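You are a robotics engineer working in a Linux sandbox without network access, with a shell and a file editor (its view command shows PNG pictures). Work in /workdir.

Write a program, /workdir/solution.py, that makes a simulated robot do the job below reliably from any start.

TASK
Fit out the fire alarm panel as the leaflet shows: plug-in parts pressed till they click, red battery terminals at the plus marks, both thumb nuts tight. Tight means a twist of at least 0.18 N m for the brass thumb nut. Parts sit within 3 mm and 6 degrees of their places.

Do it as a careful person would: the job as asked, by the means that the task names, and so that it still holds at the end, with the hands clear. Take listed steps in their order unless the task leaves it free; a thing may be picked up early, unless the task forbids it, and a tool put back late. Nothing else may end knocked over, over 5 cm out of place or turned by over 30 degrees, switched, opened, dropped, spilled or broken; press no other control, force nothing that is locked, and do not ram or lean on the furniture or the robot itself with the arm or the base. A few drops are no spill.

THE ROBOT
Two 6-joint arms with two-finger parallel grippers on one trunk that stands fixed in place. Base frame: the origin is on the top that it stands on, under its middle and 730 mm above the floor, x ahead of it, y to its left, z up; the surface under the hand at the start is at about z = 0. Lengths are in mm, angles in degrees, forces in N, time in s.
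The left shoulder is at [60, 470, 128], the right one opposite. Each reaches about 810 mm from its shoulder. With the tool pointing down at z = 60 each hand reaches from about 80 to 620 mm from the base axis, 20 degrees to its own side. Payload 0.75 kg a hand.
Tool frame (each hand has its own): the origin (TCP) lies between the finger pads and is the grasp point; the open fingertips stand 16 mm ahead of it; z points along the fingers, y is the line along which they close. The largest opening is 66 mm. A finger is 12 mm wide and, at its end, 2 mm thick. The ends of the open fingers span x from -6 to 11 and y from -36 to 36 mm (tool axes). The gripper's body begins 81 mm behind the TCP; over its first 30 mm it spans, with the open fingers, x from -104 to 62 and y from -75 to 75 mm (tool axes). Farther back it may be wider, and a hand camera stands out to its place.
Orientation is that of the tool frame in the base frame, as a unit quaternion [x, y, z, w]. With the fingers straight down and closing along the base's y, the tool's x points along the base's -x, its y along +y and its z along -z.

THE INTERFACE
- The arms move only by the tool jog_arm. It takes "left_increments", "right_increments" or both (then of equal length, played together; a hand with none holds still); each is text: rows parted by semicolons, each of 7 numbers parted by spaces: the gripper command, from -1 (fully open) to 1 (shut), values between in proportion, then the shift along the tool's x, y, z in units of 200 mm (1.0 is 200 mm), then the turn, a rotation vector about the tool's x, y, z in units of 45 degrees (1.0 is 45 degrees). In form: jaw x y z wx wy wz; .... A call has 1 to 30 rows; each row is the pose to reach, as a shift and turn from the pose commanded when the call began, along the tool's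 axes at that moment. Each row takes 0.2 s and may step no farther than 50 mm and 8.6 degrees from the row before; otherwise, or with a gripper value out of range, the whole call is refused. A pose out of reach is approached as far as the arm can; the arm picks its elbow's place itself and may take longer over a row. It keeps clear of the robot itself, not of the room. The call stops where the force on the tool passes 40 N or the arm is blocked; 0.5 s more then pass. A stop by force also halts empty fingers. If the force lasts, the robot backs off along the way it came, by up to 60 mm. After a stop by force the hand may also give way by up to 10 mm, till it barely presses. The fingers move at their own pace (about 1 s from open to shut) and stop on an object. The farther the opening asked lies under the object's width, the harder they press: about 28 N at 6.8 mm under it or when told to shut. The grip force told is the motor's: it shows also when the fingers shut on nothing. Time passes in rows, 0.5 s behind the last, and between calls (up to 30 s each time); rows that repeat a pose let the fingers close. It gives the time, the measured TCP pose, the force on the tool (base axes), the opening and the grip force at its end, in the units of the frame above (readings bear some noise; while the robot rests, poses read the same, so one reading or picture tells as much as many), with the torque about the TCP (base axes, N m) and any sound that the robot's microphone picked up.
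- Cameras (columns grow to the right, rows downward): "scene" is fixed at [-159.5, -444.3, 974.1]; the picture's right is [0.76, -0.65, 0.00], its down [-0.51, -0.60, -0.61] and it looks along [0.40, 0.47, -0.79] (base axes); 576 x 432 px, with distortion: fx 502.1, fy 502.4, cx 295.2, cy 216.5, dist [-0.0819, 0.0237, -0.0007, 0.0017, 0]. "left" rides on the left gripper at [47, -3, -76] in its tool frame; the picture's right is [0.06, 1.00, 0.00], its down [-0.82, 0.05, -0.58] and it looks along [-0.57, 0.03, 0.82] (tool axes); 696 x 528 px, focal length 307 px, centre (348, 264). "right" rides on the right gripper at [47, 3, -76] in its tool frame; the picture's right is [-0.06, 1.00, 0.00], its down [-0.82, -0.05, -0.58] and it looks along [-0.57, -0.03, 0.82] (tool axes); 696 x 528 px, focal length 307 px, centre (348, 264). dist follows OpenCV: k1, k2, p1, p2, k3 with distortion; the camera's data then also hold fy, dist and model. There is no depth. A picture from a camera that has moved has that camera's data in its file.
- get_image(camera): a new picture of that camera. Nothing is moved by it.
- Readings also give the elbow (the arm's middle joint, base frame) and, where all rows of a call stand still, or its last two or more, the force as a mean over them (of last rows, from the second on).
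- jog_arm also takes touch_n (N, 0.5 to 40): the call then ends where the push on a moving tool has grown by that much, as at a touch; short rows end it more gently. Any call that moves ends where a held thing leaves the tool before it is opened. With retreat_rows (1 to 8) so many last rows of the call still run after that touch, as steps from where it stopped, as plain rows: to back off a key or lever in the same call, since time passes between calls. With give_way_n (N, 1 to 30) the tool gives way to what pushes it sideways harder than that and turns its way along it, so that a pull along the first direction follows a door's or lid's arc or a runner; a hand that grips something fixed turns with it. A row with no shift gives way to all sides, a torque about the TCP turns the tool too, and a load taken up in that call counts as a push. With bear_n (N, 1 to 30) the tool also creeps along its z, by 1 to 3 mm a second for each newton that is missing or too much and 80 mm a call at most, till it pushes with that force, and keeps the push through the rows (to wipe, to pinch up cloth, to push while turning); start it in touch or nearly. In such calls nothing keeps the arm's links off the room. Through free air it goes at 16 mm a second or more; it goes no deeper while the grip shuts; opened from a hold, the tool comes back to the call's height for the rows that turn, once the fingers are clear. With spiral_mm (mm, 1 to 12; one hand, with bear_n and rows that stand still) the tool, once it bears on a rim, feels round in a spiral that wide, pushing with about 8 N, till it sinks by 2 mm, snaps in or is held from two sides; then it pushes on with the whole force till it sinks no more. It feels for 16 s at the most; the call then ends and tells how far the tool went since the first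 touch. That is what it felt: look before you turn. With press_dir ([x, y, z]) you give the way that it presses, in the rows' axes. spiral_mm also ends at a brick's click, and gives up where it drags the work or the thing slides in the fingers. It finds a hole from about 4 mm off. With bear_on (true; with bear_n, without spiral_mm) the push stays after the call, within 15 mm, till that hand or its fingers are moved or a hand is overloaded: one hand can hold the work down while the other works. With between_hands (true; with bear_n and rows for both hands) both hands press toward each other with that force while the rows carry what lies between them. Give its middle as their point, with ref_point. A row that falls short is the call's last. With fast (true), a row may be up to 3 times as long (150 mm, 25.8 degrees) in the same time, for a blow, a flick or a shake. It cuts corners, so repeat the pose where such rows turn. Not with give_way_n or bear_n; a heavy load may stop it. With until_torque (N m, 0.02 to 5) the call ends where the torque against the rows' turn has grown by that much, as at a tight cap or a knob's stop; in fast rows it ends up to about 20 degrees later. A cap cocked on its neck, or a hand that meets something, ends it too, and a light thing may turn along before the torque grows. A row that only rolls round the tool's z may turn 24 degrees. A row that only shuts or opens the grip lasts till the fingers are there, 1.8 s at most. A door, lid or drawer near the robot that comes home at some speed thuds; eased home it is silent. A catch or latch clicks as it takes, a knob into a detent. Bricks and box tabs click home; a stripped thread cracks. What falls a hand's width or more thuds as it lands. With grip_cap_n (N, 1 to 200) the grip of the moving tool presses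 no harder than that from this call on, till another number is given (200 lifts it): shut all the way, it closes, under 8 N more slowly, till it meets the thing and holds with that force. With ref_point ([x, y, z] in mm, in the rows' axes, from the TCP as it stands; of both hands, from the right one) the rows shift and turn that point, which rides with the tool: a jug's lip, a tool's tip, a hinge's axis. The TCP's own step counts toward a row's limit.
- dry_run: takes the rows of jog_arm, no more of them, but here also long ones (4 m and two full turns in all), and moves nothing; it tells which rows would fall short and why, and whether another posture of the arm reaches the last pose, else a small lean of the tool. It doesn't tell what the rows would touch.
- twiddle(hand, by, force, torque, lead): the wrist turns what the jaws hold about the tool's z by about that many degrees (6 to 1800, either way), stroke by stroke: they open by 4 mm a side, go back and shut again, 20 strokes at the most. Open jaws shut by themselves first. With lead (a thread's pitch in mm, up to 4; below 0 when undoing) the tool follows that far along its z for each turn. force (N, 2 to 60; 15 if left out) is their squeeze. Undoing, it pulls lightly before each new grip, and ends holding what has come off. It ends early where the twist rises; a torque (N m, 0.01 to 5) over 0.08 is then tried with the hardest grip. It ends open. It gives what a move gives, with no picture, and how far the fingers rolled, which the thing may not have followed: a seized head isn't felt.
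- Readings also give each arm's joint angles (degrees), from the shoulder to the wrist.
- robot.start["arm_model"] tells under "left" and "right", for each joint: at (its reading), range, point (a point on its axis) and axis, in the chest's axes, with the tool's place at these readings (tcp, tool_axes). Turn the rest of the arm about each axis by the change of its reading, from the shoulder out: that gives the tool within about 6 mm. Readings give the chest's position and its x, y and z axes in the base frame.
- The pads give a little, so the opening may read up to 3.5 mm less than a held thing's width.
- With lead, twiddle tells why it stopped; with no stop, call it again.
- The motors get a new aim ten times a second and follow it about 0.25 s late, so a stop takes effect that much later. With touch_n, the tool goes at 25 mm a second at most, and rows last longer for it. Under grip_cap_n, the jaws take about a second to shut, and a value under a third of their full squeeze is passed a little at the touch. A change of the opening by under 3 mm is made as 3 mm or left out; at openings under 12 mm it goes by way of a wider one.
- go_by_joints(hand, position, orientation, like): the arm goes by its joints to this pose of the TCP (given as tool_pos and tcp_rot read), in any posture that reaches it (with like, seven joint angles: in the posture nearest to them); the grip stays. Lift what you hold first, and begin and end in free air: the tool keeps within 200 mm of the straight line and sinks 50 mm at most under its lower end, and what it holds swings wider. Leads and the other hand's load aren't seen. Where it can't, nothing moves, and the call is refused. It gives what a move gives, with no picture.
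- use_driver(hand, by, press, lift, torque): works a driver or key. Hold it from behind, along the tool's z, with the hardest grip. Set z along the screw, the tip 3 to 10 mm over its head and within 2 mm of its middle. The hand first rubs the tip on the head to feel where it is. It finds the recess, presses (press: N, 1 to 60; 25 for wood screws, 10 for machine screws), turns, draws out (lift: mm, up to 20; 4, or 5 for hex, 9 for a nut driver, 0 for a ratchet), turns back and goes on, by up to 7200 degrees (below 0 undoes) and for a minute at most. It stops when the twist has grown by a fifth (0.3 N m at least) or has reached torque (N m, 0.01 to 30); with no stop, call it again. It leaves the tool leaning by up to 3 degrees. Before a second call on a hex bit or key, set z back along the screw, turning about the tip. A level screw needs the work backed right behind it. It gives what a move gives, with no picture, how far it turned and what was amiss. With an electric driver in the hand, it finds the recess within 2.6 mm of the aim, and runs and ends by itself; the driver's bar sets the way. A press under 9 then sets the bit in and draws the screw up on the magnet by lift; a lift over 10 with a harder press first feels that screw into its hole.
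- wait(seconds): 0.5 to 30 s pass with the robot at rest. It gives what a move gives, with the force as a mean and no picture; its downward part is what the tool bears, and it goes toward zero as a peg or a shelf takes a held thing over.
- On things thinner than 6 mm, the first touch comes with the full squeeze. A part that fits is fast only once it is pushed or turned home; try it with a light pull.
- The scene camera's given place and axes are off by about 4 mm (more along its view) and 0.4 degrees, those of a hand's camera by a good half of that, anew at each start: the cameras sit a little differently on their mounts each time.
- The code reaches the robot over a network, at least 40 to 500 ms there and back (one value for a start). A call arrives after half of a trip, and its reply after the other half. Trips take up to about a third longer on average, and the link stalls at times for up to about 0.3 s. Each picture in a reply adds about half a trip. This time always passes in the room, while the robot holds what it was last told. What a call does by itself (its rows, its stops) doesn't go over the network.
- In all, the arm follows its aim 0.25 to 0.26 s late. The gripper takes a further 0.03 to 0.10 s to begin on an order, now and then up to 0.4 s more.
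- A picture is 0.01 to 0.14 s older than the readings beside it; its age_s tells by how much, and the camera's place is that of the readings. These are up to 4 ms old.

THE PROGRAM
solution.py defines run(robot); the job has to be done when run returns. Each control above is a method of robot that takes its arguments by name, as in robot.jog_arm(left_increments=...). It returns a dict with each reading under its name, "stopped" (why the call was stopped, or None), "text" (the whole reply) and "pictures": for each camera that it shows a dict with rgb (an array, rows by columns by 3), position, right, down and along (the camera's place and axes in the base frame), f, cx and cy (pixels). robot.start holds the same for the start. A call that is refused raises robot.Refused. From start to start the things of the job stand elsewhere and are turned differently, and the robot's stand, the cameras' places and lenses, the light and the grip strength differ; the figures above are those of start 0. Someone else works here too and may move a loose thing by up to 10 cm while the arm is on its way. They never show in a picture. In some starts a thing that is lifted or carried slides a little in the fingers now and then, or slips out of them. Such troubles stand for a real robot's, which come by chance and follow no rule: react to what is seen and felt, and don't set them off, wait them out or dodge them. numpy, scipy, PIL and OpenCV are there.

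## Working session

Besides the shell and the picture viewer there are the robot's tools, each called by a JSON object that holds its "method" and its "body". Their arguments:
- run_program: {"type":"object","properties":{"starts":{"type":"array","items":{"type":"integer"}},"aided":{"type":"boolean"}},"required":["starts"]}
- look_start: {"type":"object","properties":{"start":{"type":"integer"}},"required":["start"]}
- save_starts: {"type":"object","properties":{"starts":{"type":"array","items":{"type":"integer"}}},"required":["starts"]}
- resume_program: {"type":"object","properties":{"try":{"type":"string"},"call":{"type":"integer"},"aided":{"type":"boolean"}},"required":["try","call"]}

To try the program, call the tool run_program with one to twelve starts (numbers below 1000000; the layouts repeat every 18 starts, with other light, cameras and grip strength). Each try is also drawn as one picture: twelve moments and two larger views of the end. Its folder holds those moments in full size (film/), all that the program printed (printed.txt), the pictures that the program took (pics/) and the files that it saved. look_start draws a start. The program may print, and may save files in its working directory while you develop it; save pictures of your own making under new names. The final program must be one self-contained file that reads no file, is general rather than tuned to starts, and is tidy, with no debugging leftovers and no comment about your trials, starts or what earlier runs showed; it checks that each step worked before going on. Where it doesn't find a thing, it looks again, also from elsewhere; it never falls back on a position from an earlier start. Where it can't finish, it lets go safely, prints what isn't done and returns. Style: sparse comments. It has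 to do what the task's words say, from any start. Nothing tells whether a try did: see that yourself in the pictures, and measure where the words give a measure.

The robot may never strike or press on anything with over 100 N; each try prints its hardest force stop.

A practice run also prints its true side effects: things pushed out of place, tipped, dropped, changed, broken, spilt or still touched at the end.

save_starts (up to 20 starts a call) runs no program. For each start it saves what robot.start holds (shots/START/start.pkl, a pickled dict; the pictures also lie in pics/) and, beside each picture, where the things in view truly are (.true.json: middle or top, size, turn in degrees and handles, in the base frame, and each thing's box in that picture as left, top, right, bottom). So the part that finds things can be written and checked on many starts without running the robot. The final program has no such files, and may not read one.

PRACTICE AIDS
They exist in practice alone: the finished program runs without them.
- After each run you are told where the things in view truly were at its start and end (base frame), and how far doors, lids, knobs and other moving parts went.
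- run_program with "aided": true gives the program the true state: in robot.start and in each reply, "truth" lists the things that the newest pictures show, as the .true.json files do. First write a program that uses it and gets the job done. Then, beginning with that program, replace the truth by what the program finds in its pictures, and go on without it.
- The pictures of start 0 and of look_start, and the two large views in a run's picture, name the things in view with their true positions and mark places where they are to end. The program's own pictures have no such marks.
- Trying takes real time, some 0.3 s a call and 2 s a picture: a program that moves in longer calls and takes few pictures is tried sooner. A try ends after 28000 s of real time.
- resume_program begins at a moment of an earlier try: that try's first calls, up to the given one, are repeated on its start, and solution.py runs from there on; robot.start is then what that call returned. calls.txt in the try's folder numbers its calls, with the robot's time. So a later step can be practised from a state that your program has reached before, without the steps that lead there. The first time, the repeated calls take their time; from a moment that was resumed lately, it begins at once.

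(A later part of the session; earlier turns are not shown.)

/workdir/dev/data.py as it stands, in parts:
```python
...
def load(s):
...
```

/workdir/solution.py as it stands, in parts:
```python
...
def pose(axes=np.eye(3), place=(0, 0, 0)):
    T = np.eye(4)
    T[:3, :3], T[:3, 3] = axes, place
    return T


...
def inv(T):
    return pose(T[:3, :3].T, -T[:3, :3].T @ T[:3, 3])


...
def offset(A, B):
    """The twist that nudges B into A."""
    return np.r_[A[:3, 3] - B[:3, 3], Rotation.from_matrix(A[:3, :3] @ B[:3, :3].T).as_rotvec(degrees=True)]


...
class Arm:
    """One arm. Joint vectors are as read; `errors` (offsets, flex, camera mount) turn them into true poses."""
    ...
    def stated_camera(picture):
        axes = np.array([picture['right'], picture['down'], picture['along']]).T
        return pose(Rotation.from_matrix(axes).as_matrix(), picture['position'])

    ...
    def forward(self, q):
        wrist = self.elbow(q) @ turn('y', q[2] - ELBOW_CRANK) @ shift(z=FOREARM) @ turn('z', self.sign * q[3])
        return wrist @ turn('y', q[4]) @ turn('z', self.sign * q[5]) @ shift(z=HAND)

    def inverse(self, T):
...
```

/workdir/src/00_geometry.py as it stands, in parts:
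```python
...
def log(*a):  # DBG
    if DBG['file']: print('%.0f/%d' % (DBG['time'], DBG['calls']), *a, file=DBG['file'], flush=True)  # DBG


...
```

```bash
cd /workdir && cat src/60_setup.py src/70_job.py dev/main_lab.py dev/build.sh dev/show.py
```

```text
# ---------------------------------------------------------------- getting one's bearings

class Bench:
    """The two arms, and what they know of the panel and their own errors."""

    def __init__(self, robot):
        self.robot = robot
        self.arms = self.left, self.right = Arm(robot, 'left'), Arm(robot, 'right')
        self.calibration = Calibration(self.arms)
        self.panel = Model(panel_solids())

    def measure_fingers(self, view):
        def outline(points, steps, sides):
            chosen = (sides.min(1) < 0) & (points[:, 2] > -9)
            return chosen, chosen

        model, tool = Model(finger_solids(view.gap, 1)), view.tool
        free, view.free = view.free, np.ones_like(view.free)
        guess = best_of(model, view, [tool @ shift(z=z) for z in (0, -4, 4)], 20, 4)
        fit = Fit(model, view, guess, [3, 3, 3, 0.05, 0.05, 0.05], (8, 5, 3, 2, 2), 3, choose=outline)
        view.free = free
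        log('fingers', view.arm.side, fit.share, fit.count, (inv(fit.pose) @ view.camera)[:3, 3] - view.arm.stated_mount[:3, 3])  # DBG
        if fit.share > 0.6:
            self.calibration.add_fingers(view.arm, (inv(fit.pose) @ view.camera)[:3, 3])
        return fit.share > 0.6

    def board_in(self, view):
        """The middle and yaw of the green circuit board, and whether all of it shows."""
        rgb = cv2.GaussianBlur(view.image, (0, 0), 1.2) + 4
        green = (rgb @ [-0.5, 1, -0.5] > 0.13 * rgb.mean(2)) & view.free
        green = cv2.morphologyEx(green.astype(np.uint8), cv2.MORPH_CLOSE, np.ones((5, 5), np.uint8))
        outlines = cv2.findContours(green, cv2.RETR_EXTERNAL, cv2.CHAIN_APPROX_NONE)[0]
        outlines = [view.at_height(o[:, 0], BOARD_TOP)[:, :2].astype(np.float32) for o in outlines]
        outlines = [o for o in outlines if 4000 < cv2.contourArea(o) < 50000 and np.abs(o).max() < 900]
        if not outlines:
            return None
        middle, sides, yaw = cv2.minAreaRect(max(outlines, key=cv2.contourArea))
        log('board', middle, sides, yaw)  # DBG
        return np.array([*middle, BOARD_TOP]), wrap(yaw, 90), 165 < min(sides) and max(sides) < 215

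    def find_panel(self):
        arm = self.left
        spots = [np.array([x, y, 0.0]) for x, y in ((390, 90), (390, 220), (300, 0), (250, 200), (430, -20))]
        for _ in range(9):
            if not spots:
                break
            spot = spots.pop(0)
            goals = [arm.viewing(spot, 330, -35, lean, 170) for lean in (-5, 0, 5, 10, 15, 20, 30)]
            arm.follow([arm.aim(next((goal for goal in goals if arm.margin(goal) > 3), goals[-1]))])
            view = arm.look()
            board = self.board_in(view)
            if board is None:
                continue
            middle, yaw, whole = board
            if whole:
                guess = shift(*middle[:2]) @ turn('z', yaw) @ shift(y=-60)
                tries = [guess @ shift(z=z) @ turn('z', a) for z in (0, -12, 12) for a in (0, -2, 2)]
                fit = Fit(self.panel, view, best_of(self.panel, view, tries, 14), [30, 30, 30, 5, 5, 5],
                          (10, 7, 5, 3, 2, 2), 8)
                log('first fit', fit.share, fit.count)  # DBG
                if fit.share > 0.7:
                    self.calibration.start_at(fit.pose[:3, 3], heading(fit.pose[:3, 0]))
                    view.camera = arm.base @ view.camera
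                    fit.pose, fit.information = arm.base @ fit.pose, np.diag(1 / np.r_[[1.0] * 3, [0.3] * 3] ** 2)
                    self.calibration.add_panel(view, fit)
                    return
            if size(middle[:2] - spot[:2]) > 15:
                spots.insert(0, middle)
        raise Trouble('the panel was not found')

    def sight_panel(self, view, model):
        """The panel as the view shows it, or None."""
        spread = self.calibration.spread(view)
        guess, doubt = np.eye(4), np.sqrt(spread.diagonal())[:3].max()
        if doubt > 3.5:
            tries = [shift(z=z) @ turn('z', a) for z in (0, -7, 7) for a in (0, -2, 2, -4, 4)]
            guess = best_of(model, view, tries, 44 if doubt > 9 else 16)
        fit = Fit(model, view, guess, 9 * spread, (10, 7, 5, 3, 2, 2) if doubt > 3.5 else (8, 5, 3, 2, 2), 8)
        log('   panel', view.index, view.arm.side, '%.2f' % fit.share, fit.count, 'doubt %.1f' % doubt, 'tool', offset(inv(fit.pose) @ view.tool, view.tool))  # DBG
        DBG['pics'][view.index]['seen'] = inv(fit.pose) @ view.camera  # DBG
        return fit if fit.share > 0.55 and fit.count > 100 else None

    def calibrate(self):
        """Returns the views that were taken for it."""
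        self.right.follow([self.right.aim(self.right.rest_pose())])
        self.find_panel()
        views = []
        for arm in self.arms:
            side = -arm.sign
            for x, y, z, yaw, lean in ((-20, 110, 190, 0, -15), (-30, 130, 150, -70, -30), (-40, 120, 140, 50, -35),
                                       (-130, 130, 130, -10, 25), (-30, 140, 130, -150, -20)):
                goal = pointing((x, side * y + 10, z), side * yaw, lean)
                while arm.margin(goal) < 2 and abs(goal[1, 3]) < 260:
                    goal = shift(-6, side * 10) @ goal
                arm.follow([arm.aim(goal)])
                views.append(arm.look())
                fit = self.sight_panel(views[-1], self.panel)
                if fit:
                    self.calibration.add_panel(views[-1], fit)
            arm.follow([arm.aim(arm.rest_pose())])
            views.append(arm.look())
            self.measure_fingers(views[-1])
        log('calibration', self.calibration.values)  # DBG
        for view in views:
            view.mount = view.arm.mount()
            view.camera = view.arm.tool(view.q) @ view.mount
            DBG['pics'][view.index].update(final=view.camera, fmount=view.mount)  # DBG
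        return views


# ---------------------------------------------------------------- the job

class Job(Bench):
    def __init__(self, robot):
        super().__init__(robot)
        self.world, self.failed = None, []

    def travel(self, arm, goal, opening=None, load=None):
        """Moves through free air; the other arm gets out of the way first."""
        other = self.arms[1 - self.arms.index(arm)]
        if size(offset(other.tool(), other.rest_pose())[:3]) > 25:
            self.travel(other, other.rest_pose(), 66)
        box = load and Thing(load.kind, inv(arm.tool()) @ load.pose).box()
        path = Sweep(arm, self.world.space(arm, load), max(arm.gap, opening or 0), box, 5).way(goal)
        arm.opening = arm.opening if opening is None else opening
        if not arm.follow(path):
            raise Trouble('the %s arm was stopped: %s' % (arm.side, arm.stopped))

    def survey(self, done, near=None):
        """Looks the table over, most thoroughly near that place, till done() holds."""
        (x0, y0), (x1, y1) = WORK_AREA
        cells = np.array(list(itertools.product(np.arange(x0 + 70, x1 - 40, 35.0), np.arange(y0 + 25, y1 - 25, 35.0), [10.0])))
        cells = cells[Space(self.world.fixed).clearance(cells) > 8]
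        wish = np.ones(len(cells)) if near is None else 0.1 + 10 * np.exp(-((cells - near) ** 2).sum(1) / 110 ** 2)
        while self.unread and not done():
            self.world.take_in(self.unread[0])
            wish[self.covers(self.unread.pop(0), cells)] *= 0.15
        stands = []
        for arm in self.arms if not done() else ():
            sweep, view = Sweep(arm, self.world.space(arm), 66, extra=10), self.blanks[arm]
            for x, y, yaw in itertools.product((170, 290, 410, 500), range(-100, 521, 120), range(-135, 181, 45)):
                T = arm.base @ pointing((x, -arm.sign * y, 170), yaw, -15)
                if arm.margin(T) > 3 and sweep.room(arm.aim(T)) > 1.3:
                    view.camera = T @ view.mount
                    stands.append((arm, T, self.covers(view, cells)))
        for _ in range(24):
            if done():
                break
            gains = [wish[seen].sum() / (1 + size(arm.aim(T) - arm.q) / 400) for arm, T, seen in stands]
            arm, T, seen = stands.pop(int(np.argmax(gains)))
            log('survey', arm.side, T[:3, 3], '%.1f' % max(gains), [k.name for k in self.world.missing()])  # DBG
            self.travel(arm, T, 66)
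            self.world.take_in(arm.look())
            wish[seen] *= 0.15

    def covers(self, view, cells):
        around = cells[:, None] + np.c_[circle(0, 0, 44, 4), np.zeros(4)]
        close = np.linalg.norm(cells - view.eye, axis=1) < 360
        return close & view.shows(around).all(1) & view.sees(cells, self.world.backdrop)

    def take(self, thing, plan):
        arm, world, before = plan.arm, self.world, thing.pose
        self.travel(arm, before @ plan.grip @ shift(z=-BACK_OFF), plan.opening)
        view = arm.look()
        seen = locate(view, thing.kind, [before], 10, world.solids(thing))
        log('   hover', view.index, np.array(DBG['last'][:4]), seen and offset(seen.pose, before))  # DBG
        if not seen:
            world.things.remove(thing)
        world.take_in(view)
        if not seen or size(seen.centre - carry(before, thing.kind.centre)) > 10:
            raise Trouble('the %s is not where it was' % thing.kind.name)
        goal = seen.pose @ plan.grip
        arm.slide(goal @ shift(z=-16), goal)
        arm.settle(goal, 1.3, 1.5, 2)
        log('   at grip', offset(goal, arm.tool()), arm.force)  # DBG
        arm.set_jaws(0)
        log('   gap', arm.gap, plan.width)  # DBG
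        if not -5 < arm.gap - plan.width < 3:
            self.let_go(arm, plan.opening)
            raise Trouble('the %s was not gripped well' % thing.kind.name)
        self.held = self.gripped(inv(arm.tool()) @ seen.pose, plan)
        arm.slide(shift(z=LIFT) @ arm.tool())

    @staticmethod
    def gripped(before, plan):
        """The fingers centre a part and square it up; the rest stays as it was."""
        change = offset(before @ plan.grip, np.eye(4)) * [1, 0, 1, 0, 1, 0]
        return nudge(np.eye(4), change) @ inv(plan.grip)

    def let_go(self, arm, opening):
        arm.set_jaws(opening)
        arm.slide(arm.tool() @ shift(z=-BACK_OFF))

    def bring(self, thing, plan, height):
        thing.pose = plan.arm.tool() @ self.held
        self.travel(plan.arm, shift(z=height) @ plan.goal @ inv(self.held), load=thing)

    def see_grip(self, view, thing):
        """Measures how the part sits between the fingers."""
        held, share = in_fingers(view, thing.kind, self.held)
        log('   in hand', view.index, '%.2f' % share, offset(held, self.held), DBG['held'][:3])  # DBG
        DBG['pics'][view.index].update(held=(KINDS.index(thing.kind), held), guess=self.held)  # DBG
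        if share > 0.6:
            self.held = held
        return share > 0.6

    def put_down(self, thing, plan):
        arm = plan.arm
        self.bring(thing, plan, LIFT)
        self.see_grip(arm.look(), thing)
        goal = shift(z=-0.3) @ plan.goal @ inv(self.held)
        arm.slide(shift(z=8) @ goal, shift(z=3) @ goal, goal)
        log('   put', offset(goal, arm.tool()), arm.force)  # DBG
        self.let_go(arm, plan.opening)
        thing.lay(plan.goal)

    def line_up(self, thing, plan, height):
        """Brings the held part to that height straight over its place, by what the camera shows of both."""
        arm = plan.arm
        model = Model(self.world.panel + [s for other in self.world.things if other.fitted for s in other.solids()])
        for _ in range(3):
            view = arm.look()
            self.see_grip(view, thing)
            view.free &= ~view.covered(Thing(thing.kind, view.tool @ self.held).solids(), 4)
            fit = self.sight_panel(view, model)
            seat = fit.pose @ plan.goal if fit else plan.goal
            goal = shift(z=height) @ seat @ inv(self.held)
            miss = offset(shift(z=height) @ seat, view.tool @ self.held)
            log('   line up', miss)  # DBG
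            if size(miss[:2]) < 0.7 and abs(miss[2]) < 2 and size(miss[3:]) < 1.2:
                break
            arm.slide(goal)
            arm.settle(goal, 0.7, 0.6, 2)
        return seat

    def plug_in(self, thing, plan):
        arm = plan.arm
        self.bring(thing, plan, SOCKET_DEPTH + 10)
        seat = self.line_up(thing, plan, SOCKET_DEPTH + 2.5)
        arm.press(15, spiral_mm=3)
        log('   pressed', offset(arm.tool() @ self.held, seat))  # DBG
        self.let_go(arm, plan.width + 6)
        thing.pose, thing.fitted = plan.goal, True
        view = arm.look()
        fit = self.sight_panel(view, self.panel)
        seen = locate(view, thing.kind, [fit.pose @ plan.goal], 4, self.world.solids(thing), (1, 1, 3, 3, 3, 3), False)
        log('   seated', view.index, np.array(DBG['last'][:4]), offset(DBG['last'][5], fit.pose @ plan.goal))  # DBG

    def fit(self, kind, seat):
        for _ in range(8):
            if not self.world.loose(kind):
                self.survey(lambda: self.world.loose(kind))
            thing = min(self.world.loose(kind), key=lambda thing: size(thing.centre - seat[:3, 3]) - 500 * (thing.up == UPRIGHT))
            plan = Planner(self.world, thing, kind.alike(seat), self.failed).plan()
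            log('PLAN', kind.name, plan.arm.side, 'cost %.1f' % plan.cost, plan.width, plan.opening, thing.centre, thing.up, '->', plan.goal[:3, 3], plan.final, plan.arm.aim(thing.pose @ plan.grip).round(), plan.arm.aim(plan.goal @ plan.grip).round())  # DBG
            try:
                self.take(thing, plan)
                if plan.final:
                    return self.plug_in(thing, plan)
                self.put_down(thing, plan)
            except Trouble as trouble:
                log('TROUBLE', trouble)  # DBG

    def begin(self):
        views = self.calibrate()
        self.unread, self.blanks = views, {view.arm: copy.copy(view) for view in views}
        self.world = World(self.arms, find_leaflet(views))
        self.survey(lambda: not self.world.missing())


def lab(job,kind,seat0,n):
    rng=np.random.default_rng(1); L=DBG['L']=[]
    for _ in range(6):
        thing=min(job.world.loose(kind),key=lambda t:size(t.centre-seat0[:3,3])-500*(t.up==UPRIGHT))
        plan=Planner(job.world,thing,kind.alike(seat0),job.failed).plan()
        log('PLAN',kind.name,plan.arm.side,plan.cost,plan.final,thing.centre,plan.grip[:3,2],plan.grip[:3,1])
        try:
            job.take(thing,plan)
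            if plan.final: break
            job.put_down(thing,plan)
        except Trouble as t:
            log('TROUBLE',t)
            if not job.world.loose(kind): job.survey(lambda: job.world.loose(kind))
    arm=plan.arm; job.bring(thing,plan,18)
    model=Model(job.world.panel); S={}
    def look(tag):
        view=arm.look(); old=job.held; job.see_grip(view,thing)
        view.free&=~view.covered(Thing(kind,view.tool@job.held).solids(),4)
        fit=job.sight_panel(view,model); s=fit.pose@plan.goal
        log('LOOK',tag,'part by picture',offset(inv(s)@view.tool@job.held,np.eye(4)))
        if tag=='in': job.held=old
        else: S['seat']=s
    look('hover')
    half=(kind.extent[:2]-3)/2 if not kind.round else np.array([4.9,4.9])
    def tool(xy,depth,u=(0,0),tilt=0):
        u=np.array(u); c=np.r_[u*half,0]
        a=np.minimum(np.degrees(1.4/(2*half-1)),8)*tilt*u*(0.5 if kind.round else 1)
        return S['seat']@shift(*xy,SOCKET_DEPTH-depth)@shift(*c)@turn('y',a[0])@turn('x',-a[1])@shift(*-c)@inv(job.held)
    def F(x,y,z): return S['seat'][:3,:3]@[x,y,z]
    def where(u=(0,0)):
        c=shift(*np.r_[np.array(u)*half,0]); return offset(inv(S['seat']@shift(z=SOCKET_DEPTH)@c)@arm.tool()@job.held@c,np.eye(4))
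    inward=S['seat'][:3,:3].T@(carry(arm.base,arm.shoulder)-S['seat'][:3,3]); log('inward',inward,'q',arm.q,'seat axes',S['seat'][:2,:2].ravel())
    probed=0
    for k in range(n):
        mode='straight' if k%5==4 else 'corner'
        u=np.sign(inward[:2])*([1,1] if k%2==0 else rng.choice([-1,1],2)); err=rng.uniform(-1,1,2)*(0.9 if k>1 and mode=='corner' else 0)
        h=rng.choice([1.2,2.2]); f=rng.choice([1.5,3,5]); d=1.3
        if mode=='straight': u=np.zeros(2)
        if arm.margin(tool(err,0,u,1))<0: u=np.sign(inward[:2])*(mode!='straight')
        arm.slide(tool(err-2*d*u,-12,u,1),tool(err-1.6*d*u,-7,u,1)); w0=where(u)
        arm.slide(tool(err-1.3*d*u,-4,u,1)); arm.slide(tool(err-d*u,-1.5,u,1)); w1=where(u)
        O=np.zeros(3)
        if mode=='straight':
            arm.bear(*[(tool(err,z),O) for z in (0,1.2,2.4,3.2)]); w2=w3=w4=where(u); F2=F3=F4=arm.force
        else:
            arm.bear(*[(tool(err-d*u,z,u,1),O) for z in (h-1.3,h)]); w2=where(u); F2=arm.force
            arm.slack[1:3]=0
            arm.bear(*[(tool(err+(t*2.3-d)*u,min(h,1.6),u,1),F(*(u*f*t*0.7),0)) for t in (0.0,0.33,0.66,1,1)]); w3=where(u); F3=arm.force
            arm.bear(*[(tool(err+u,1.6+t*1.6,u,1-0.8*t),F(*(u*f*0.7),-2*t)) for t in (0.25,0.5,0.75,1)]); w4=where(u); F4=arm.force
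        ok=w4[2]<-2.3; R=S['seat'][:3,:3].T
        log('TRIAL',k,mode,'OK' if ok else 'FAIL','u',u,'in',u*np.sign(inward[:2]),'err',err,'h',h,'f',f,'| hover miss',w1[:3]-np.r_[err-d*u,1.5],'| down',w2[:3],R@F2,'| slid',w3[:3],R@F3,'| end',w4,R@F4, arm.stopped or '', 'snap' in arm.text)
        L.append(dict(k=k,mode=mode,u=u,err=err,h=h,f=f,w=(w0,w1,w2,w3,w4),F=(R@F2,R@F3,R@F4),ok=ok))
        if 'snap' in arm.text or arm.gap<5: return
        if ok and probed<2 and k>=probed*12:
            probed+=1; c=w4[:2]-0.35*u
            arm.bear(*[(tool(c,3.0),O)]*2); log('PROBE centre',where(),R@arm.force); look('in')
            for x,y in ((1,0),(-1,0),(0,1),(0,-1)):
                for g in (3,7):
                    arm.bear(*[(tool(c,3.0),F(x*g,y*g,-1))]*2); r=arm.robot
                    log('PROBE',x*g,y*g,where(),R@arm.force,'dq',arm.inverse(arm.ordered)-arm.q)
                    L.append(dict(mode='probe',q=arm.q,qc=arm.inverse(arm.ordered),F=arm.base[:3,:3].T@arm.force,Fb=arm.force,text=arm.text))
            arm.bear((tool(c,3.0),O)); w4=np.r_[c,0]
        arm.slide(tool(w4[:2],1.5),tool(w4[:2],-10),step=6)
        if not ok or k%8==7: look('hover')
    arm.slide(tool(-2*d*np.sign(inward[:2]),-12,np.sign(inward[:2]),1)); u=np.sign(inward[:2]); err=np.zeros(2)
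    arm.slide(tool(-1.3*d*u,-4,u,1)); arm.slide(tool(-d*u,-1.5,u,1)); arm.bear(*[(tool(-d*u,z,u,1),O) for z in (0.7,2)]); arm.slack[1:3]=0
    arm.bear(*[(tool((t*2.3-d)*u,1.6,u,1),F(*(u*t*2),0)) for t in (0.0,0.33,0.66,1,1)],*[(tool(u,1.6+t*1.6,u,1-0.8*t),F(*(u*2),-2*t)) for t in (0.25,0.5,0.75,1)])
    w=where(u); c=w[:2]-0.35*u
    if w[2]<-2.3:
        for g in (0,4,8,12,16,20,25,30):
            arm.bear(*[(tool(c,5.5),F(0,0,-g))]*2); log('PRESS',g,where(),R@arm.force,'snap' in arm.text)
            if 'snap' in arm.text: break
        arm.bear(*[(tool(c,5.5),O)]*2); log('RELAX',where(),R@arm.force); look('in')
    job.let_go(arm,plan.width+6)

def run(robot):
    DBG['file']=open('log.txt','w')
    try:
        import glob,json
        job=Job(robot)
        tag=int(abs(robot.start['left_tool_pos'][0])*10)
        which=LABS[min(LABS,key=lambda k:abs(k-tag))]
        if which==0:
            a=job.left
            for q in ([-4,-10,157,51,45,52],[-4,-5,150,51,45,52],[-4,0,143,51,48,52],[-4,5,136,51,52,52],[-4,-10,150,0,45,0],[-4,-10,150,0,45,170],[40,-5,150,0,60,0],[40,0,145,0,75,0]):
                T=a.forward(np.array(q,float)); r=offset(inv(a.forward(a.q))@T,np.eye(4))
                log('DRY',q,T[:3,3],robot.dry_run(left_increments=' '.join('%.4f'%v for v in (-1,*r[:3]/200,*r[3:]/45)))['text'][-300:])
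        job.begin()
        lab(job,*SEATS[which],36)
    finally:
        DBG.pop('file').close(); DBG['file']=None; DBG.pop('last',None); pickle.dump(DBG,open('dbg.pkl','wb'))
LABS={2760:0,3038:4,3472:7,3435:8,3328:10,3633:2}
#!/bin/bash
# build.sh main.py  -> solution.py with debug lines
cat /workdir/src/*.py $1 > /workdir/solution.py; python3 -m py_compile /workdir/solution.py
# show.py run idx... : pictures with in-hand overlay (magenta fit, cyan guess)
import sys; sys.path.insert(0,'/workdir/dev')
from data import *
import solution as S, cv2
from solution import *
def load_run(r):
    r=glob.glob(f'/workdir/runs/{r}*')[0]; return pickle.load(open(r+'/dbg.pkl','rb'))
def vw(p,key='camera'):
    v=S.View(p['pic'],p.get(key,p['camera']),p['mount'],p['gap']); v.balance(p['tint']); return v
def dots(im,v,model,T,col,k,o):
    pts=model.marks(v,T,3)[0]
    for q in (v.project(carry(T,pts))-o+.5)*k-.5: cv2.circle(im,tuple(np.round(q).astype(int)),0,col,-1)
if __name__=='__main__':
    a=sys.argv[1:]; full='f' in a; a=[x for x in a if x!='f']
    D=load_run(a[0]); ims=[]
    for i in map(int,a[1:]):
        p=D['pics'][i]; v=vw(p); (x0,y0,x1,y1),k=((0,0,696,528),.72) if full else ((218,70,478,330),1.45)
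        im=cv2.resize(np.clip(255*(np.clip(v.image[y0:y1,x0:x1,::-1],0,255)/255)**0.75,0,255).astype(np.uint8),None,fx=k,fy=k,interpolation=cv2.INTER_CUBIC)
        if 'held' in p:
            m=Model(KINDS[p['held'][0]].solids); dots(im,v,m,v.tool@p['guess'],(255,255,0),k,np.array([x0,y0])); dots(im,v,m,v.tool@p['held'][1],(255,0,255),k,np.array([x0,y0]))
        im=np.ascontiguousarray(im[::-1,::-1]); cv2.putText(im,str(i),(4,16),0,.55,(0,255,255),1); ims.append(im)
    c=min(3 if full else 4,len(ims))
    while len(ims)%c: ims.append(ims[0]*0)
    cv2.imwrite('/tmp/m.png',np.vstack([np.hstack(ims[i:i+c]) for i in range(0,len(ims),c)]))
```

```bash
cd /workdir && ls runs/ && ls runs/011_start1 | head -20 && head -c 2500 runs/011_start1/calls.txt && ls runs/011_start1/pics | head && cat runs/011_start1/pics/$(ls runs/011_start1/pics | grep json | sed -n 8p) && cat dev/data.py
```

```text
002_start1
003_start0
004_start0
005_start0
006_start0
006_start1
006_start2
007_start0
007_start1
007_start2
007_start3
007_start4
007_start5
007_start6
007_start7
007_start8
008_start10
008_start11
008_start12
008_start13
008_start14
008_start15
008_start16
008_start17
008_start9
009_start0
010_start0
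011_start1
011_start2
011_start3
011_start4
011_start5
011_start6
calls.txt
dbg.pkl
film
film.png
log.txt
pics
printed.txt
solution.py
1 0.3 s dry_run
2 0.6 s dry_run
3 0.8 s dry_run
4 1.1 s dry_run
5 1.6 s dry_run
6 1.8 s dry_run
7 2.1 s dry_run
8 2.4 s dry_run
9 6.3 s jog_arm
10 8.3 s jog_arm
11 8.6 s get_image
12 11.1 s jog_arm
13 11.3 s get_image
14 14.6 s jog_arm
15 14.9 s get_image
16 20.3 s jog_arm
17 20.6 s get_image
18 24.4 s jog_arm
19 24.7 s get_image
20 30.8 s jog_arm
21 31.1 s get_image
22 36.9 s jog_arm
23 37.2 s get_image
24 40.7 s jog_arm
25 41.0 s get_image
26 46.8 s jog_arm
27 47.0 s get_image
28 52.2 s jog_arm
29 52.5 s get_image
30 56.3 s jog_arm
31 56.6 s get_image
32 62.7 s jog_arm
33 63.0 s get_image
34 69.0 s jog_arm
35 69.3 s get_image
36 102.8 s jog_arm
37 103.1 s get_image
38 109.8 s jog_arm
39 112.8 s jog_arm
40 113.1 s get_image
41 117.2 s jog_arm
42 120.2 s jog_arm
43 120.5 s get_image
44 133.8 s jog_arm
45 137.2 s jog_arm
46 137.5 s get_image
47 140.3 s jog_arm
48 141.3 s jog_arm
49 142.5 s jog_arm
50 143.7 s jog_arm
51 150.6 s jog_arm
52 153.4 s jog_arm
53 153.7 s get_image
54 156.5 s jog_arm
55 157.7 s jog_arm
56 159.3 s jog_arm
57 166.4 s jog_arm
58 166.7 s get_image
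59 170.1 s jog_arm
60 171.1 s jog_arm
61 172.1 s jog_arm
62 173.5 s jog_arm
63 174.7 s jog_arm
64 178.0 s jog_arm
65 178.3 s get_image
66 180.9 s jog_arm
67 181.9 s jog_arm
68 183.0 s jog_arm
69 184.2 s jog_arm
70 186.0 s jog_arm
71 187.7 s jog_arm
72 189.3 s jog_arm
73 189.6 s get_image
74 192.7 s jog_arm
75 193.7 s jog_arm
76 194.7 s jog_arm
77 195.9 s jog_arm
78 197.8 s jog_arm
79 199.4 s jog_arm
80 200.8 s jog_arm
81 201.1 s get_image
82 204.2 s jog_arm
83 205.3 s jog_arm
84 206.3 s jog_arm
85 207.5 s jog_arm
86 209.3 s jog_arm
87 210.9 s jog_arm
88 212.1 s jog_arm
89 212.4 s get_image
90 214.9 s jog_arm
91 216.1 s jog_arm
92 217.3 s jog_arm
93 218.5 s jog_arm
94 219.7 s jog_arm
95 220.9 s jog_arm
96 222.1 s jog_arm
97 223.3 s jog_arm
98 224.3 s jog_arm
99 225.8 s jog_arm
100 227.6 s jog_arm
101 228.6 s jog_arm
102 229.6 s jog_arm
103 230.8 s jog_arm
104 232.6 s jog_arm
105 234.2 s jog_arm
106 235.6 s jog_arm
107 237.0 s jog_arm
108 238.0 s jog_arm
109 239.0 s jog_arm
110 240.7 s jog_arm
111 242.1 s jog_arm
112 243.9 s jog_arm
113 244.9 s jog_arm
114 245.9 s jog_arm
115 247.1 s jog_arm
116 248.9 s jog_arm
117 250.5 s jog_arm
118 251.9 s jog_arm
119 252.2 s get_image
120 255.4 s jog_arm
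121 256.4 s jog_arm
122 257.4 s jog_arm
123 258.9 s jog_arm
124 260.7 s jog_arm
125 262.3 s jog_arm
126 263.7 s jog_arm
127 264.0 s get_image
128 267.2 s jog_arm
129 268.2 s jog_arm
130 269.2 s jog_arm
131 000_left.json
000_left.png
000_right.json
000_right.png
000_scene.json
000_scene.png
012_left.json
012_left.png
014_left.json
014_left.png
{"position": [191.5, 150.4, 178.4], "right": [0.2087, 0.9759, 0.0634], "down": [0.406, -0.1455, 0.9022], "along": [0.8897, -0.1626, -0.4266], "f": 307.3, "cx": 348.0, "cy": 264.0, "age_s": 0.077}import sys,pickle,glob,json,os; sys.path.insert(0,'/workdir')
import numpy as np
def things_of(d):
    return d if isinstance(d,list) else d.get('things',[])
def load(s):
    run=f'/workdir/runs/{"007" if s<9 else "008"}_start{s}'
    D=pickle.load(open(run+'/dbg.pkl','rb'))
    T={}
    Z=np.eye(4); Z[2,3]=1.1
    for p in D['pics']:
        for k in('final','seen','fbase'):
            if k in p: p[k]=Z@p[k]
    L=[x for f in glob.glob(f'/workdir/shots/{s}/pics/*.true.json') for x in things_of(json.load(open(f)))]
    for p in D['pics']:
        t=p.get('truth')
        if t: L+= things_of(t) if not isinstance(t,dict) or 'things' in t else [x for v in t.values() for x in v]
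    for x in L: T[(x['name'],tuple(x['centre']))]=x
    D['truth']=list(T.values())
    return D
def view_of(S,p,key='final'):
    v=S.View(p['pic'],p[key] if key in p else p['final'],p['fmount'],p['gap']); v.balance(p['tint']); return v

def run4(S):
    D=load(0); r=type('R',(),{})(); r.start=pickle.load(open('/workdir/shots/0/start.pkl','rb')); b=S.Bench(r)
    b.calibration.values=D['cal'].copy(); b.calibration.values[2]-=1.1; b.calibration.publish(); V=[]
    for i,l in enumerate([l for l in pickle.load(open('/workdir/runs/004_start0/log.pkl','rb')) if l['kind']=='pic']):
        a=b.left if i<21 else b.right; q=a.inverse(a.stated_camera(l['pic'])@S.inv(a.stated_mount))
        v=S.View(l['pic'],a.tool(q)@a.mount(),a.mount(),66); v.balance(a.tint); V.append(v)
    return V,b
```

```bash
cd /workdir && python3 -c "
import pickle
s=pickle.load(open('shots/1/start.pkl','rb'))
print(s.keys()); print(s['text']); import pprint; pprint.pprint(s['arm_model']['left'])
p=s['pictures']['left']; print({k:v for k,v in p.items() if k!='rgb'})
"
```

```text
dict_keys(['stopped', 'text', 'time_s', 'left_tool_pos', 'left_tcp_rot', 'left_contact_force', 'left_ft_torque', 'left_finger_gap', 'left_gripper_force', 'left_joint angles', 'left_elbow', 'right_tool_pos', 'right_tcp_rot', 'right_contact_force', 'right_ft_torque', 'right_finger_gap', 'right_gripper_force', 'right_joint angles', 'right_elbow', 'chest position', 'chest axes', 'pictures', 'arm_model'])
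time_s: 0.0
left_tool_pos: [276.0, 221.3, 325.1]
left_tcp_rot: [0.001, 1.0, 0.005, -0.005]
left_contact_force: [-0.3, -0.8, 0.5]
left_ft_torque: [-0.01, 0.01, 0.0]
left_finger_gap: 66.0
left_gripper_force: 0.0
left_joint angles: [49.0, -2.3, 0.0, 73.9, 0.1, 109.2, 48.8]
left_elbow: [90.9, 433.9, 430.0]
right_tool_pos: [288.2, -21.1, 240.2]
right_tcp_rot: [-0.002, 1.0, -0.008, -0.004]
right_contact_force: [-0.1, 0.8, 0.4]
right_ft_torque: [0.0, 0.0, 0.01]
right_finger_gap: 66.0
right_gripper_force: 0.0
right_joint angles: [63.0, 36.7, 0.0, 32.5, 0.1, 111.9, 62.8]
right_elbow: [163.0, -268.0, 333.0]
chest position: [-0.3, 0.1, 128.1]
chest axes: [[1.0, 0.0, 0.0], [0.0, 1.0, 0.0], [0.0, 0.0, 1.0]]
{'at': [48.97, -2.26, 0.0, 73.85, 0.11, 109.25, 48.83],
 'axis': [[0.0, 0.0, -1.0],
          [0.7543, 0.6565, 0.0],
          [0.0, 0.0, 0.0],
          [0.7543, 0.6565, 0.0],
          [-0.6229, 0.7157, -0.3157],
          [0.7547, 0.656, -0.0019],
          [0.0111, -0.0099, 0.9999]],
 'point': [[60.0, 470.0, -48.0],
           [60.0, 470.0, 0.0],
           [60.0, 470.0, 0.0],
           [91.3, 434.0, 302.1],
           [215.9, 290.9, 365.3],
           [278.2, 219.3, 396.9],
           [277.0, 220.3, 292.1]],
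 'range': [[-175.0, 175.0],
           [-104.0, 70.0],
           [0.0, 0.0],
           [2.0, 178.0],
           [-175.0, 175.0],
           [-105.0, 126.0],
           [-175.0, 175.0]],
 'slides': [False, False, False, False, False, False, False],
 'tcp': [276.0, 221.3, 197.1],
 'tool_axes': [[-0.9999, 0.0022, 0.0103],
               [0.0023, 0.9999, 0.0099],
               [-0.0103, 0.0099, -0.9999]]}
{'position': array([229.1, 217.4, 401.7]), 'right': array([-0.0578,  0.9983,  0.011 ]), 'down': array([0.8233, 0.0414, 0.5661]), 'along': array([ 0.5647,  0.0417, -0.8242]), 'f': 307.3, 'cx': 348.0, 'cy': 264.0, 'age_s': 0.09}
```

```bash
cd /workdir && python3 -c "
import pickle,numpy as np
from scipy.spatial.transform import Rotation as R
np.set_printoptions(suppress=True,precision=2,linewidth=200)
L=pickle.load(open('runs/004_start0/log.pkl','rb'))
print(len(L)); 
for l in L[:4]: print({k:(v if k not in('pic',) else '..') for k,v in l.items()})
"; grep -n "LOOK\|TRIAL 0\|TRIAL 1 " runs/011_start6/log.txt | head; grep -n -B6 -A3 "LOOK in" runs/011_start6/log.txt | head -60
```

```text
85
{'kind': 'move', 'side': 'left', 'cp': array([366.48, 150.  , 179.14]), 'cR': array([[-0.94,  0.  , -0.34],
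       [ 0.  ,  1.  ,  0.  ],
       [ 0.34,  0.  , -0.94]]), 'r': {'stopped': None, 'text': "time_s: 2.6\nleft_tool_pos: [367.5, 150.8, 179.1]\nleft_tcp_rot: [0.002, 0.985, 0.001, -0.171]\nleft_contact_force: [-2.7, 2.4, -0.9]\nleft_ft_torque: [-0.04, -0.07, 0.01]\nleft_finger_gap: 66.0\nleft_gripper_force: 0.0\nleft_joint angles: [40.5, 27.8, 0.0, 61.9, 13.0, 105.3, 42.0]\nleft_elbow: [207.1, 345.0, 365.9]\nright_tool_pos: [395.0, -469.0, 203.2]\nright_tcp_rot: [0.0, 1.0, 0.001, -0.008]\nright_contact_force: [-1.1, 0.1, 0.0]\nright_ft_torque: [-0.02, -0.07, -0.03]\nright_finger_gap: 66.0\nright_gripper_force: 0.1\nright_joint angles: [0.1, -3.8, 0.0, 99.2, 0.1, 85.6, 0.1]\nright_elbow: [100.0, -469.9, 430.9]\nleft joints allow a turn about the tool's z of: [210.0, -130.0]\nchest position: [0.1, 0.1, 128.0]\nchest axes: [[1.0, 0.0, 0.0], [0.0, 1.0, 0.0], [0.0, 0.0, 1.0]]", 'time_s': 2.6, 'left_tool_pos': [367.5, 150.8, 179.1], 'left_tcp_rot': [0.002, 0.985, 0.001, -0.171], 'left_contact_force': [-2.7, 2.4, -0.9], 'left_ft_torque': [-0.04, -0.07, 0.01], 'left_finger_gap': 66.0, 'left_gripper_force': 0.0, 'left_joint angles': [40.5, 27.8, 0.0, 61.9, 13.0, 105.3, 42.0], 'left_elbow': [207.1, 345.0, 365.9], 'right_tool_pos': [395.0, -469.0, 203.2], 'right_tcp_rot': [0.0, 1.0, 0.001, -0.008], 'right_contact_force': [-1.1, 0.1, 0.0], 'right_ft_torque': [-0.02, -0.07, -0.03], 'right_finger_gap': 66.0, 'right_gripper_force': 0.1, 'right_joint angles': [0.1, -3.8, 0.0, 99.2, 0.1, 85.6, 0.1], 'right_elbow': [100.0, -469.9, 430.9], "left joints allow a turn about the tool's z of": [210.0, -130.0], 'chest position': [0.1, 0.1, 128.0], 'chest axes': [[1.0, 0.0, 0.0], [0.0, 1.0, 0.0], [0.0, 0.0, 1.0]]}}
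{'kind': 'pic', 'side': 'left', 'pic': '..', 'p': array([367.5, 150.8, 179.1]), 'R': array([[-0.94,  0.  , -0.34],
       [ 0.  ,  1.  ,  0.  ],
       [ 0.34,  0.  , -0.94]]), 'q': array([ 40.5,  27.8,  61.9,  13. , 105.3,  42. ]), 'gap': 66.0, 'truth': None}
{'kind': 'move', 'side': 'left', 'cp': array([362.17, 137.83, 134.72]), 'cR': array([[-0.7 ,  0.71, -0.12],
       [ 0.7 ,  0.71,  0.12],
       [ 0.17,  0.  , -0.98]]), 'r': {'stopped': None, 'text': "time_s: 5.8\nleft_tool_pos: [364.5, 137.4, 127.1]\nleft_tcp_rot: [0.379, 0.92, 0.041, -0.088]\nleft_contact_force: [3.1, -3.5, 0.3]\nleft_ft_torque: [0.05, 0.06, -0.01]\nleft_finger_gap: 66.0\nleft_gripper_force: 0.0\nleft_joint angles: [47.5, 27.8, 0.0, 70.4, 0.1, 93.0, 2.7]\nleft_elbow: [190.1, 328.0, 365.9]\nright_tool_pos: [395.1, -469.0, 203.3]\nright_tcp_rot: [0.0, 1.0, 0.001, -0.008]\nright_contact_force: [-0.6, 0.6, -0.7]\nright_ft_torque: [-0.05, 0.01, 0.0]\nright_finger_gap: 66.0\nright_gripper_force: 0.0\nright_joint angles: [0.1, -3.8, 0.0, 99.1, 0.1, 85.6, 0.1]\nright_elbow: [100.0, -469.9, 430.9]\nleft joints allow a turn about the tool's z of: [170.0, -170.0]\nchest position: [0.1, 0.1, 128.0]\nchest axes: [[1.0, 0.0, 0.0], [0.0, 1.0, 0.0], [0.0, 0.0, 1.0]]", 'time_s': 5.8, 'left_tool_pos': [364.5, 137.4, 127.1], 'left_tcp_rot': [0.379, 0.92, 0.041, -0.088], 'left_contact_force': [3.1, -3.5, 0.3], 'left_ft_torque': [0.05, 0.06, -0.01], 'left_finger_gap': 66.0, 'left_gripper_force': 0.0, 'left_joint angles': [47.5, 27.8, 0.0, 70.4, 0.1, 93.0, 2.7], 'left_elbow': [190.1, 328.0, 365.9], 'right_tool_pos': [395.1, -469.0, 203.3], 'right_tcp_rot': [0.0, 1.0, 0.001, -0.008], 'right_contact_force': [-0.6, 0.6, -0.7], 'right_ft_torque': [-0.05, 0.01, 0.0], 'right_finger_gap': 66.0, 'right_gripper_force': 0.0, 'right_joint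 angles': [0.1, -3.8, 0.0, 99.1, 0.1, 85.6, 0.1], 'right_elbow': [100.0, -469.9, 430.9], "left joints allow a turn about the tool's z of": [170.0, -170.0], 'chest position': [0.1, 0.1, 128.0], 'chest axes': [[1.0, 0.0, 0.0], [0.0, 1.0, 0.0], [0.0, 0.0, 1.0]]}}
{'kind': 'pic', 'side': 'left', 'pic': '..', 'p': array([364.5, 137.4, 127.1]), 'R': array([[-0.7 ,  0.7 , -0.13],
       [ 0.69,  0.71,  0.14],
       [ 0.19,  0.01, -0.98]]), 'q': array([47.5, 27.8, 70.4,  0.1, 93. ,  2.7]), 'gap': 66.0, 'truth': None}
107:301/104 LOOK hover part by picture [ 2.12 -1.84 18.56  0.36 -0.31  0.06]
109:309/110 TRIAL 0 corner OK u [1. 1.] in [1. 1.] err [0. 0.] h 1.2 f 1.5 | hover miss [-1.51 -0.34  1.05] | down [-1.67 -1.53  0.36] [-0.11  1.31  6.7 ] | slid [ 0.24  0.75 -0.44] [-3.65 -3.06  0.61] | end [-0.1   1.73 -2.74 -1.64  1.09 -0.1 ] [-2.09 -0.63  1.4 ]  False
113:310/112 LOOK in part by picture [ 0.91  0.47  2.67 -0.01 -0.48 -0.31]
122:330/128 TRIAL 1 corner OK u [1. 1.] in [1. 1.] err [-0. -0.] h 1.2 f 5.0 | hover miss [-0.16 -0.13  1.56] | down [-1.34 -0.94  0.06] [-0.1  0.3  4.7] | slid [ 0.25  1.43 -1.86] [-6.57 -8.31 -0.88] | end [-0.02  1.62 -2.85 -1.8   1.09  0.15] [-2.75 -2.94  0.71]  False
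127:349/144 LOOK hover part by picture [ 0.29  1.4  14.8   0.15 -0.78 -0.53]
132:365/157 LOOK hover part by picture [ 0.54 -0.43 14.19  0.19 -0.38 -0.36]
137:384/172 LOOK hover part by picture [ 0.29  0.97 14.38  0.08 -0.01  0.24]
144:418/199 LOOK hover part by picture [ 2.38  0.21 15.63  0.07 -0.17  0.09]
149:429/207 LOOK in part by picture [ 0.5   0.1   2.91 -0.18 -0.36 -0.11]
162:456/230 LOOK hover part by picture [ 0.65 -3.68 13.67  0.48 -0.15 -0.2 ]
107-301/104 LOOK hover part by picture [ 2.12 -1.84 18.56  0.36 -0.31  0.06]
108-301/104 inward [228.91 285.29 118.2 ] q [ 39.29  10.21 111.84  -1.43  59.42 -53.62] seat axes [ 0. -1.  1.  0.]
109-309/110 TRIAL 0 corner OK u [1. 1.] in [1. 1.] err [0. 0.] h 1.2 f 1.5 | hover miss [-1.51 -0.34  1.05] | down [-1.67 -1.53  0.36] [-0.11  1.31  6.7 ] | slid [ 0.24  0.75 -0.44] [-3.65 -3.06  0.61] | end [-0.1   1.73 -2.74 -1.64  1.09 -0.1 ] [-2.09 -0.63  1.4 ]  False
110-310/111 PROBE centre [-0.02  1.46 -2.65 -0.12  0.03 -0.29] [1.17 1.82 0.4 ]
111-310/112    in hand 35 0.79 [ 0.05 -0.08  0.15  0.2   0.46  0.03] (np.float64(0.8561940395549753), np.float64(0.0), array([-0.5,  0. ,  0. ]))
112-310/112    panel 35 left 0.65 948 doubt 0.7 tool [-0.31  0.24 -0.35 -0.1  -0.09  0.03]
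113:310/112 LOOK in part by picture [ 0.91  0.47  2.67 -0.01 -0.48 -0.31]
114-313/113 PROBE 3 0 [-0.05  1.27 -2.85 -0.04  0.1  -0.29] [-1.04  2.38  0.3 ] dq [-0.29  0.44 -0.28 -0.31  0.5   0.21]
115-314/114 PROBE 7 0 [-0.15  1.17 -2.85 -0.04  0.1  -0.29] [-6.11  0.7  -0.79] dq [-0.86  0.47 -0.02 -0.85  0.74  0.21]
116-315/115 PROBE -3 0 [-0.33  1.53 -2.66  0.05  0.03 -0.05] [ 1.81 -0.37 -0.2 ] dq [ 0.49  0.31 -0.52  0.52 -0.05 -0.1 ]
--
143-418/199    panel 39 left 0.63 928 doubt 0.7 tool [-0.16  0.34 -0.2  -0.11 -0.07  0.03]
144-418/199 LOOK hover part by picture [ 2.38  0.21 15.63  0.07 -0.17  0.09]
145-428/205 TRIAL 12 corner OK u [1. 1.] in [1. 1.] err [ 0.17 -0.43] h 1.2 f 5.0 | hover miss [-0.63 -1.54  1.04] | down [-1.27 -2.28  0.83] [ 1.78  2.54 12.49] | slid [ 0.3   1.52 -1.07] [-4.93 -4.38 -1.69] | end [-0.08  1.5  -2.64 -1.72  0.96 -0.08] [-2.16 -1.83  3.51]  False
146-429/206 PROBE centre [-0.43  1.05 -2.48 -0.19 -0.26 -0.04] [ 1.57  1.73 -0.01]
147-429/207    in hand 40 0.83 [ 0.07 -0.04  0.01  0.04  0.06 -0.01] (np.float64(0.8596151456605439), np.float64(0.0), array([-0.5,  0. ,  0. ]))
148-429/207    panel 40 left 0.65 955 doubt 0.7 tool [-0.34  0.18 -0.39 -0.12 -0.08 -0.02]
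149:429/207 LOOK in part by picture [ 0.5   0.1   2.91 -0.18 -0.36 -0.11]
150-431/208 PROBE 3 0 [-0.53  0.94 -2.58 -0.19 -0.26 -0.2 ] [0.37 1.81 2.  ] dq [-0.52  0.37 -0.06  0.17  0.3  -0.49]
151-432/209 PROBE 7 0 [ 0.1   0.88 -2.59 -0.11 -0.34 -0.28] [-2.72  1.66  2.6 ] dq [-1.01  0.41  0.19 -0.35  0.43 -0.34]
152-434/210 PROBE -3 0 [-0.63  1.36 -2.57  0.21 -0.03 -0.04] [4.56 2.28 0.69] dq [ 0.55  0.24 -0.33  0.45 -0.27 -0.13]
```

```bash
cd /workdir && cat > /tmp/b1.py <<'E'
import pickle,numpy as np,sys
sys.path.insert(0,'/workdir')
from solution import *
L=pickle.load(open('runs/004_start0/log.pkl','rb'))
r=type('R',(),{})(); r.start=pickle.load(open('/workdir/shots/0/start.pkl','rb'))
A={s:Arm(r,s) for s in('left','right')}
for s in A: print(s,A[s].stated_mount[:3,3])
last=None
for l in L:
    if l['kind']=='move': last=l['r']
    elif l['kind']=='pic' and last:
        s=l['side']; a=A[s]
        T=pose(Rotation.from_quat(last[s+'_tcp_rot']).as_matrix(),last[s+'_tool_pos'])
        M=inv(T)@a.stated_camera(l['pic'])
        ja=np.array(last[s+'_joint angles'])[[0,1,3,4,5,6]]
        print(s,offset(M,a.stated_mount),'| q-ja',a.inverse(T)-ja,'| fk-T',offset(a.forward(ja),T))
E
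python3 /tmp/b1.py
```

```text
left [ 46.63  -3.07 -75.73]
right [ 47.14   3.33 -74.79]
left [ 0.2  -0.19 -0.24 -0.01  0.01 -0.03] | q-ja [-0.02 -0.04  0.05 -0.02 -0.07  0.03] | fk-T [-0.14 -0.11  0.01  0.01  0.05 -0.06]
left [ 0.18 -0.2  -0.19  0.05  0.02 -0.02] | q-ja [ 0.03 -0.05  0.02 -0.07 -0.02  0.05] | fk-T [-0.   -0.01 -0.29 -0.01  0.09 -0.01]
left [-0.08 -0.17  0.   -0.06  0.02 -0.02] | q-ja [-0.02 -0.1   0.04  0.07 -0.09  0.04] | fk-T [-0.1   0.14 -0.57  0.13  0.08 -0.09]
left [-0.06 -0.36 -0.33 -0.02  0.05 -0.02] | q-ja [ 0.07 -0.16  0.14 -0.02 -0.11  0.06] | fk-T [ 0.47  0.13 -0.47  0.05  0.12  0.  ]
left [-0.31 -0.04 -0.4   0.01  0.04  0.04] | q-ja [ 0.05 -0.13  0.08 -0.06 -0.09  0.11] | fk-T [ 0.14  0.1  -0.62  0.05  0.14 -0.05]
left [-0.32  0.25  0.07 -0.    0.04 -0.06] | q-ja [ 0.07 -0.02  0.03  0.03 -0.05 -0.02] | fk-T [ 0.48  0.49  0.02  0.05 -0.    0.08]
left [0.06 0.35 0.07 0.05 0.08 0.07] | q-ja [ 0.03 -0.15  0.18  0.01 -0.11  0.09] | fk-T [ 0.51 -0.1  -0.31  0.06  0.05 -0.07]
left [-0.49  0.18 -0.31 -0.03  0.02 -0.04] | q-ja [-0.03 -0.06  0.08 -0.01 -0.17  0.04] | fk-T [-0.38 -0.03 -0.15  0.11  0.09 -0.07]
left [-0.01 -0.45 -0.03  0.05 -0.04 -0.06] | q-ja [ 0.04 -0.01 -0.02 -0.03  0.1   0.05] | fk-T [ 0.22 -0.14 -0.13 -0.08  0.    0.  ]
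left [ 0.11 -0.02 -0.18  0.02 -0.04 -0.04] | q-ja [ 0.05 -0.02 -0.08 -0.02  0.    0.01] | fk-T [ 0.16  0.56 -0.5   0.09  0.04  0.05]
left [-0.06  0.25  0.02 -0.01 -0.06 -0.04] | q-ja [ 0.03  0.05 -0.07  0.05  0.07  0.03] | fk-T [ 0.29  0.19  0.04 -0.04 -0.06 -0.02]
left [-0.11 -0.49 -0.23 -0.    0.05 -0.06] | q-ja [ 0.07 -0.02  0.13 -0.06 -0.06  0.09] | fk-T [ 0.52 -0.35  0.43 -0.06  0.02  0.01]
left [-0.46  0.56  0.01  0.14  0.01 -0.  ] | q-ja [ 0.06 -0.11  0.1  -0.06 -0.09  0.18] | fk-T [ 0.24 -0.02 -0.24  0.07  0.1  -0.09]
left [ 0.09 -0.15 -0.27 -0.03  0.03  0.06] | q-ja [ 0.03 -0.08  0.11 -0.07 -0.05  0.2 ] | fk-T [ 0.21 -0.39  0.08 -0.02  0.06 -0.13]
left [ 0.98 -0.22 -0.37  0.06  0.04 -0.07] | q-ja [ 0.05 -0.02 -0.    0.    0.01 -0.  ] | fk-T [ 0.2   0.16 -0.12  0.01  0.01  0.05]
left [ 0.88 -0.05  0.03  0.09 -0.05  0.01] | q-ja [-0.02 -0.08  0.07  0.06 -0.    0.04] | fk-T [ 0.3  -0.15 -0.13  0.05 -0.02 -0.09]
left [ 0.03 -0.04 -0.15  0.02  0.02 -0.02] | q-ja [ 0.   -0.08  0.05 -0.03 -0.04  0.06] | fk-T [ 0.04 -0.13 -0.17  0.01  0.07 -0.04]
right [ 0.17  0.1  -0.29  0.11  0.    0.09] | q-ja [-0.03 -0.2   0.45  0.05 -0.26 -0.07] | fk-T [ 0.05  0.18  0.4   0.01 -0.   -0.1 ]
right [ 0.45 -0.03  0.03 -0.    0.01 -0.07] | q-ja [-0.04 -0.14  0.16  0.   -0.11  0.17] | fk-T [ 0.    0.47 -0.51 -0.15  0.04  0.16]
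right [ 0.16 -0.21 -0.14 -0.07  0.01 -0.05] | q-ja [ 0.07 -0.2   0.31 -0.14 -0.16  0.2 ] | fk-T [ 0.29 -0.11 -0.67 -0.04  0.12  0.1 ]
right [ 0.18 -0.24 -0.1   0.04  0.02 -0.01] | q-ja [-0.03 -0.09  0.17 -0.   -0.17  0.06] | fk-T [ 0.03  0.28  0.03 -0.1   0.03  0.02]
right [-0.54 -0.01 -0.13  0.02  0.05  0.09] | q-ja [ 0.03 -0.13  0.23 -0.1  -0.19  0.02] | fk-T [ 0.03  0.04  0.03 -0.02  0.13  0.02]
right [-0.09 -0.57  0.07  0.01 -0.01  0.01] | q-ja [-0.01 -0.05  0.06 -0.01 -0.06 -0.01] | fk-T [-0.1   0.13 -0.09 -0.03  0.03  0.  ]
right [-0.37 -0.59  0.03  0.04 -0.04  0.04] | q-ja [ 0.03 -0.1   0.13  0.02 -0.03 -0.04] | fk-T [ 0.51  0.13 -0.22 -0.01 -0.02 -0.06]
right [-0.42 -0.35 -0.46  0.01 -0.01  0.11] | q-ja [ 0.04 -0.12  0.19  0.03 -0.15  0.01] | fk-T [ 0.42 -0.16 -0.11 -0.08  0.02 -0.03]
right [-0.2   0.02  0.05  0.09  0.09  0.02] | q-ja [ 0.02 -0.11  0.18 -0.1  -0.14  0.13] | fk-T [-0.04  0.4   0.01 -0.03  0.11  0.07]
right [-0.46 -0.59  0.03 -0.04 -0.01 -0.05] | q-ja [ 0.07 -0.07  0.11 -0.02 -0.13  0.07] | fk-T [ 0.48 -0.06 -0.11 -0.07  0.05  0.01]
right [-0.   -0.14 -0.02  0.03  0.05  0.06] | q-ja [ 0.1  -0.07  0.13 -0.11 -0.06  0.09] | fk-T [ 0.25  0.46  0.28  0.03  0.09 -0.06]
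right [-0.48 -0.38 -0.25  0.09 -0.    0.01] | q-ja [-0.08 -0.03  0.1   0.13 -0.03 -0.02] | fk-T [ 0.32  0.4   0.34 -0.02 -0.12  0.12]
right [-0.21 -0.05 -0.15 -0.03  0.07  0.03] | q-ja [ 0.08 -0.15  0.09 -0.1  -0.08  0.14] | fk-T [ 0.17  0.01 -0.37 -0.03  0.17  0.01]
right [-0.5  -0.47 -0.02  0.03 -0.03 -0.07] | q-ja [ 0.03 -0.13  0.11  0.05 -0.04  0.03] | fk-T [ 0.52 -0.1  -0.31 -0.07  0.04  0.02]
```

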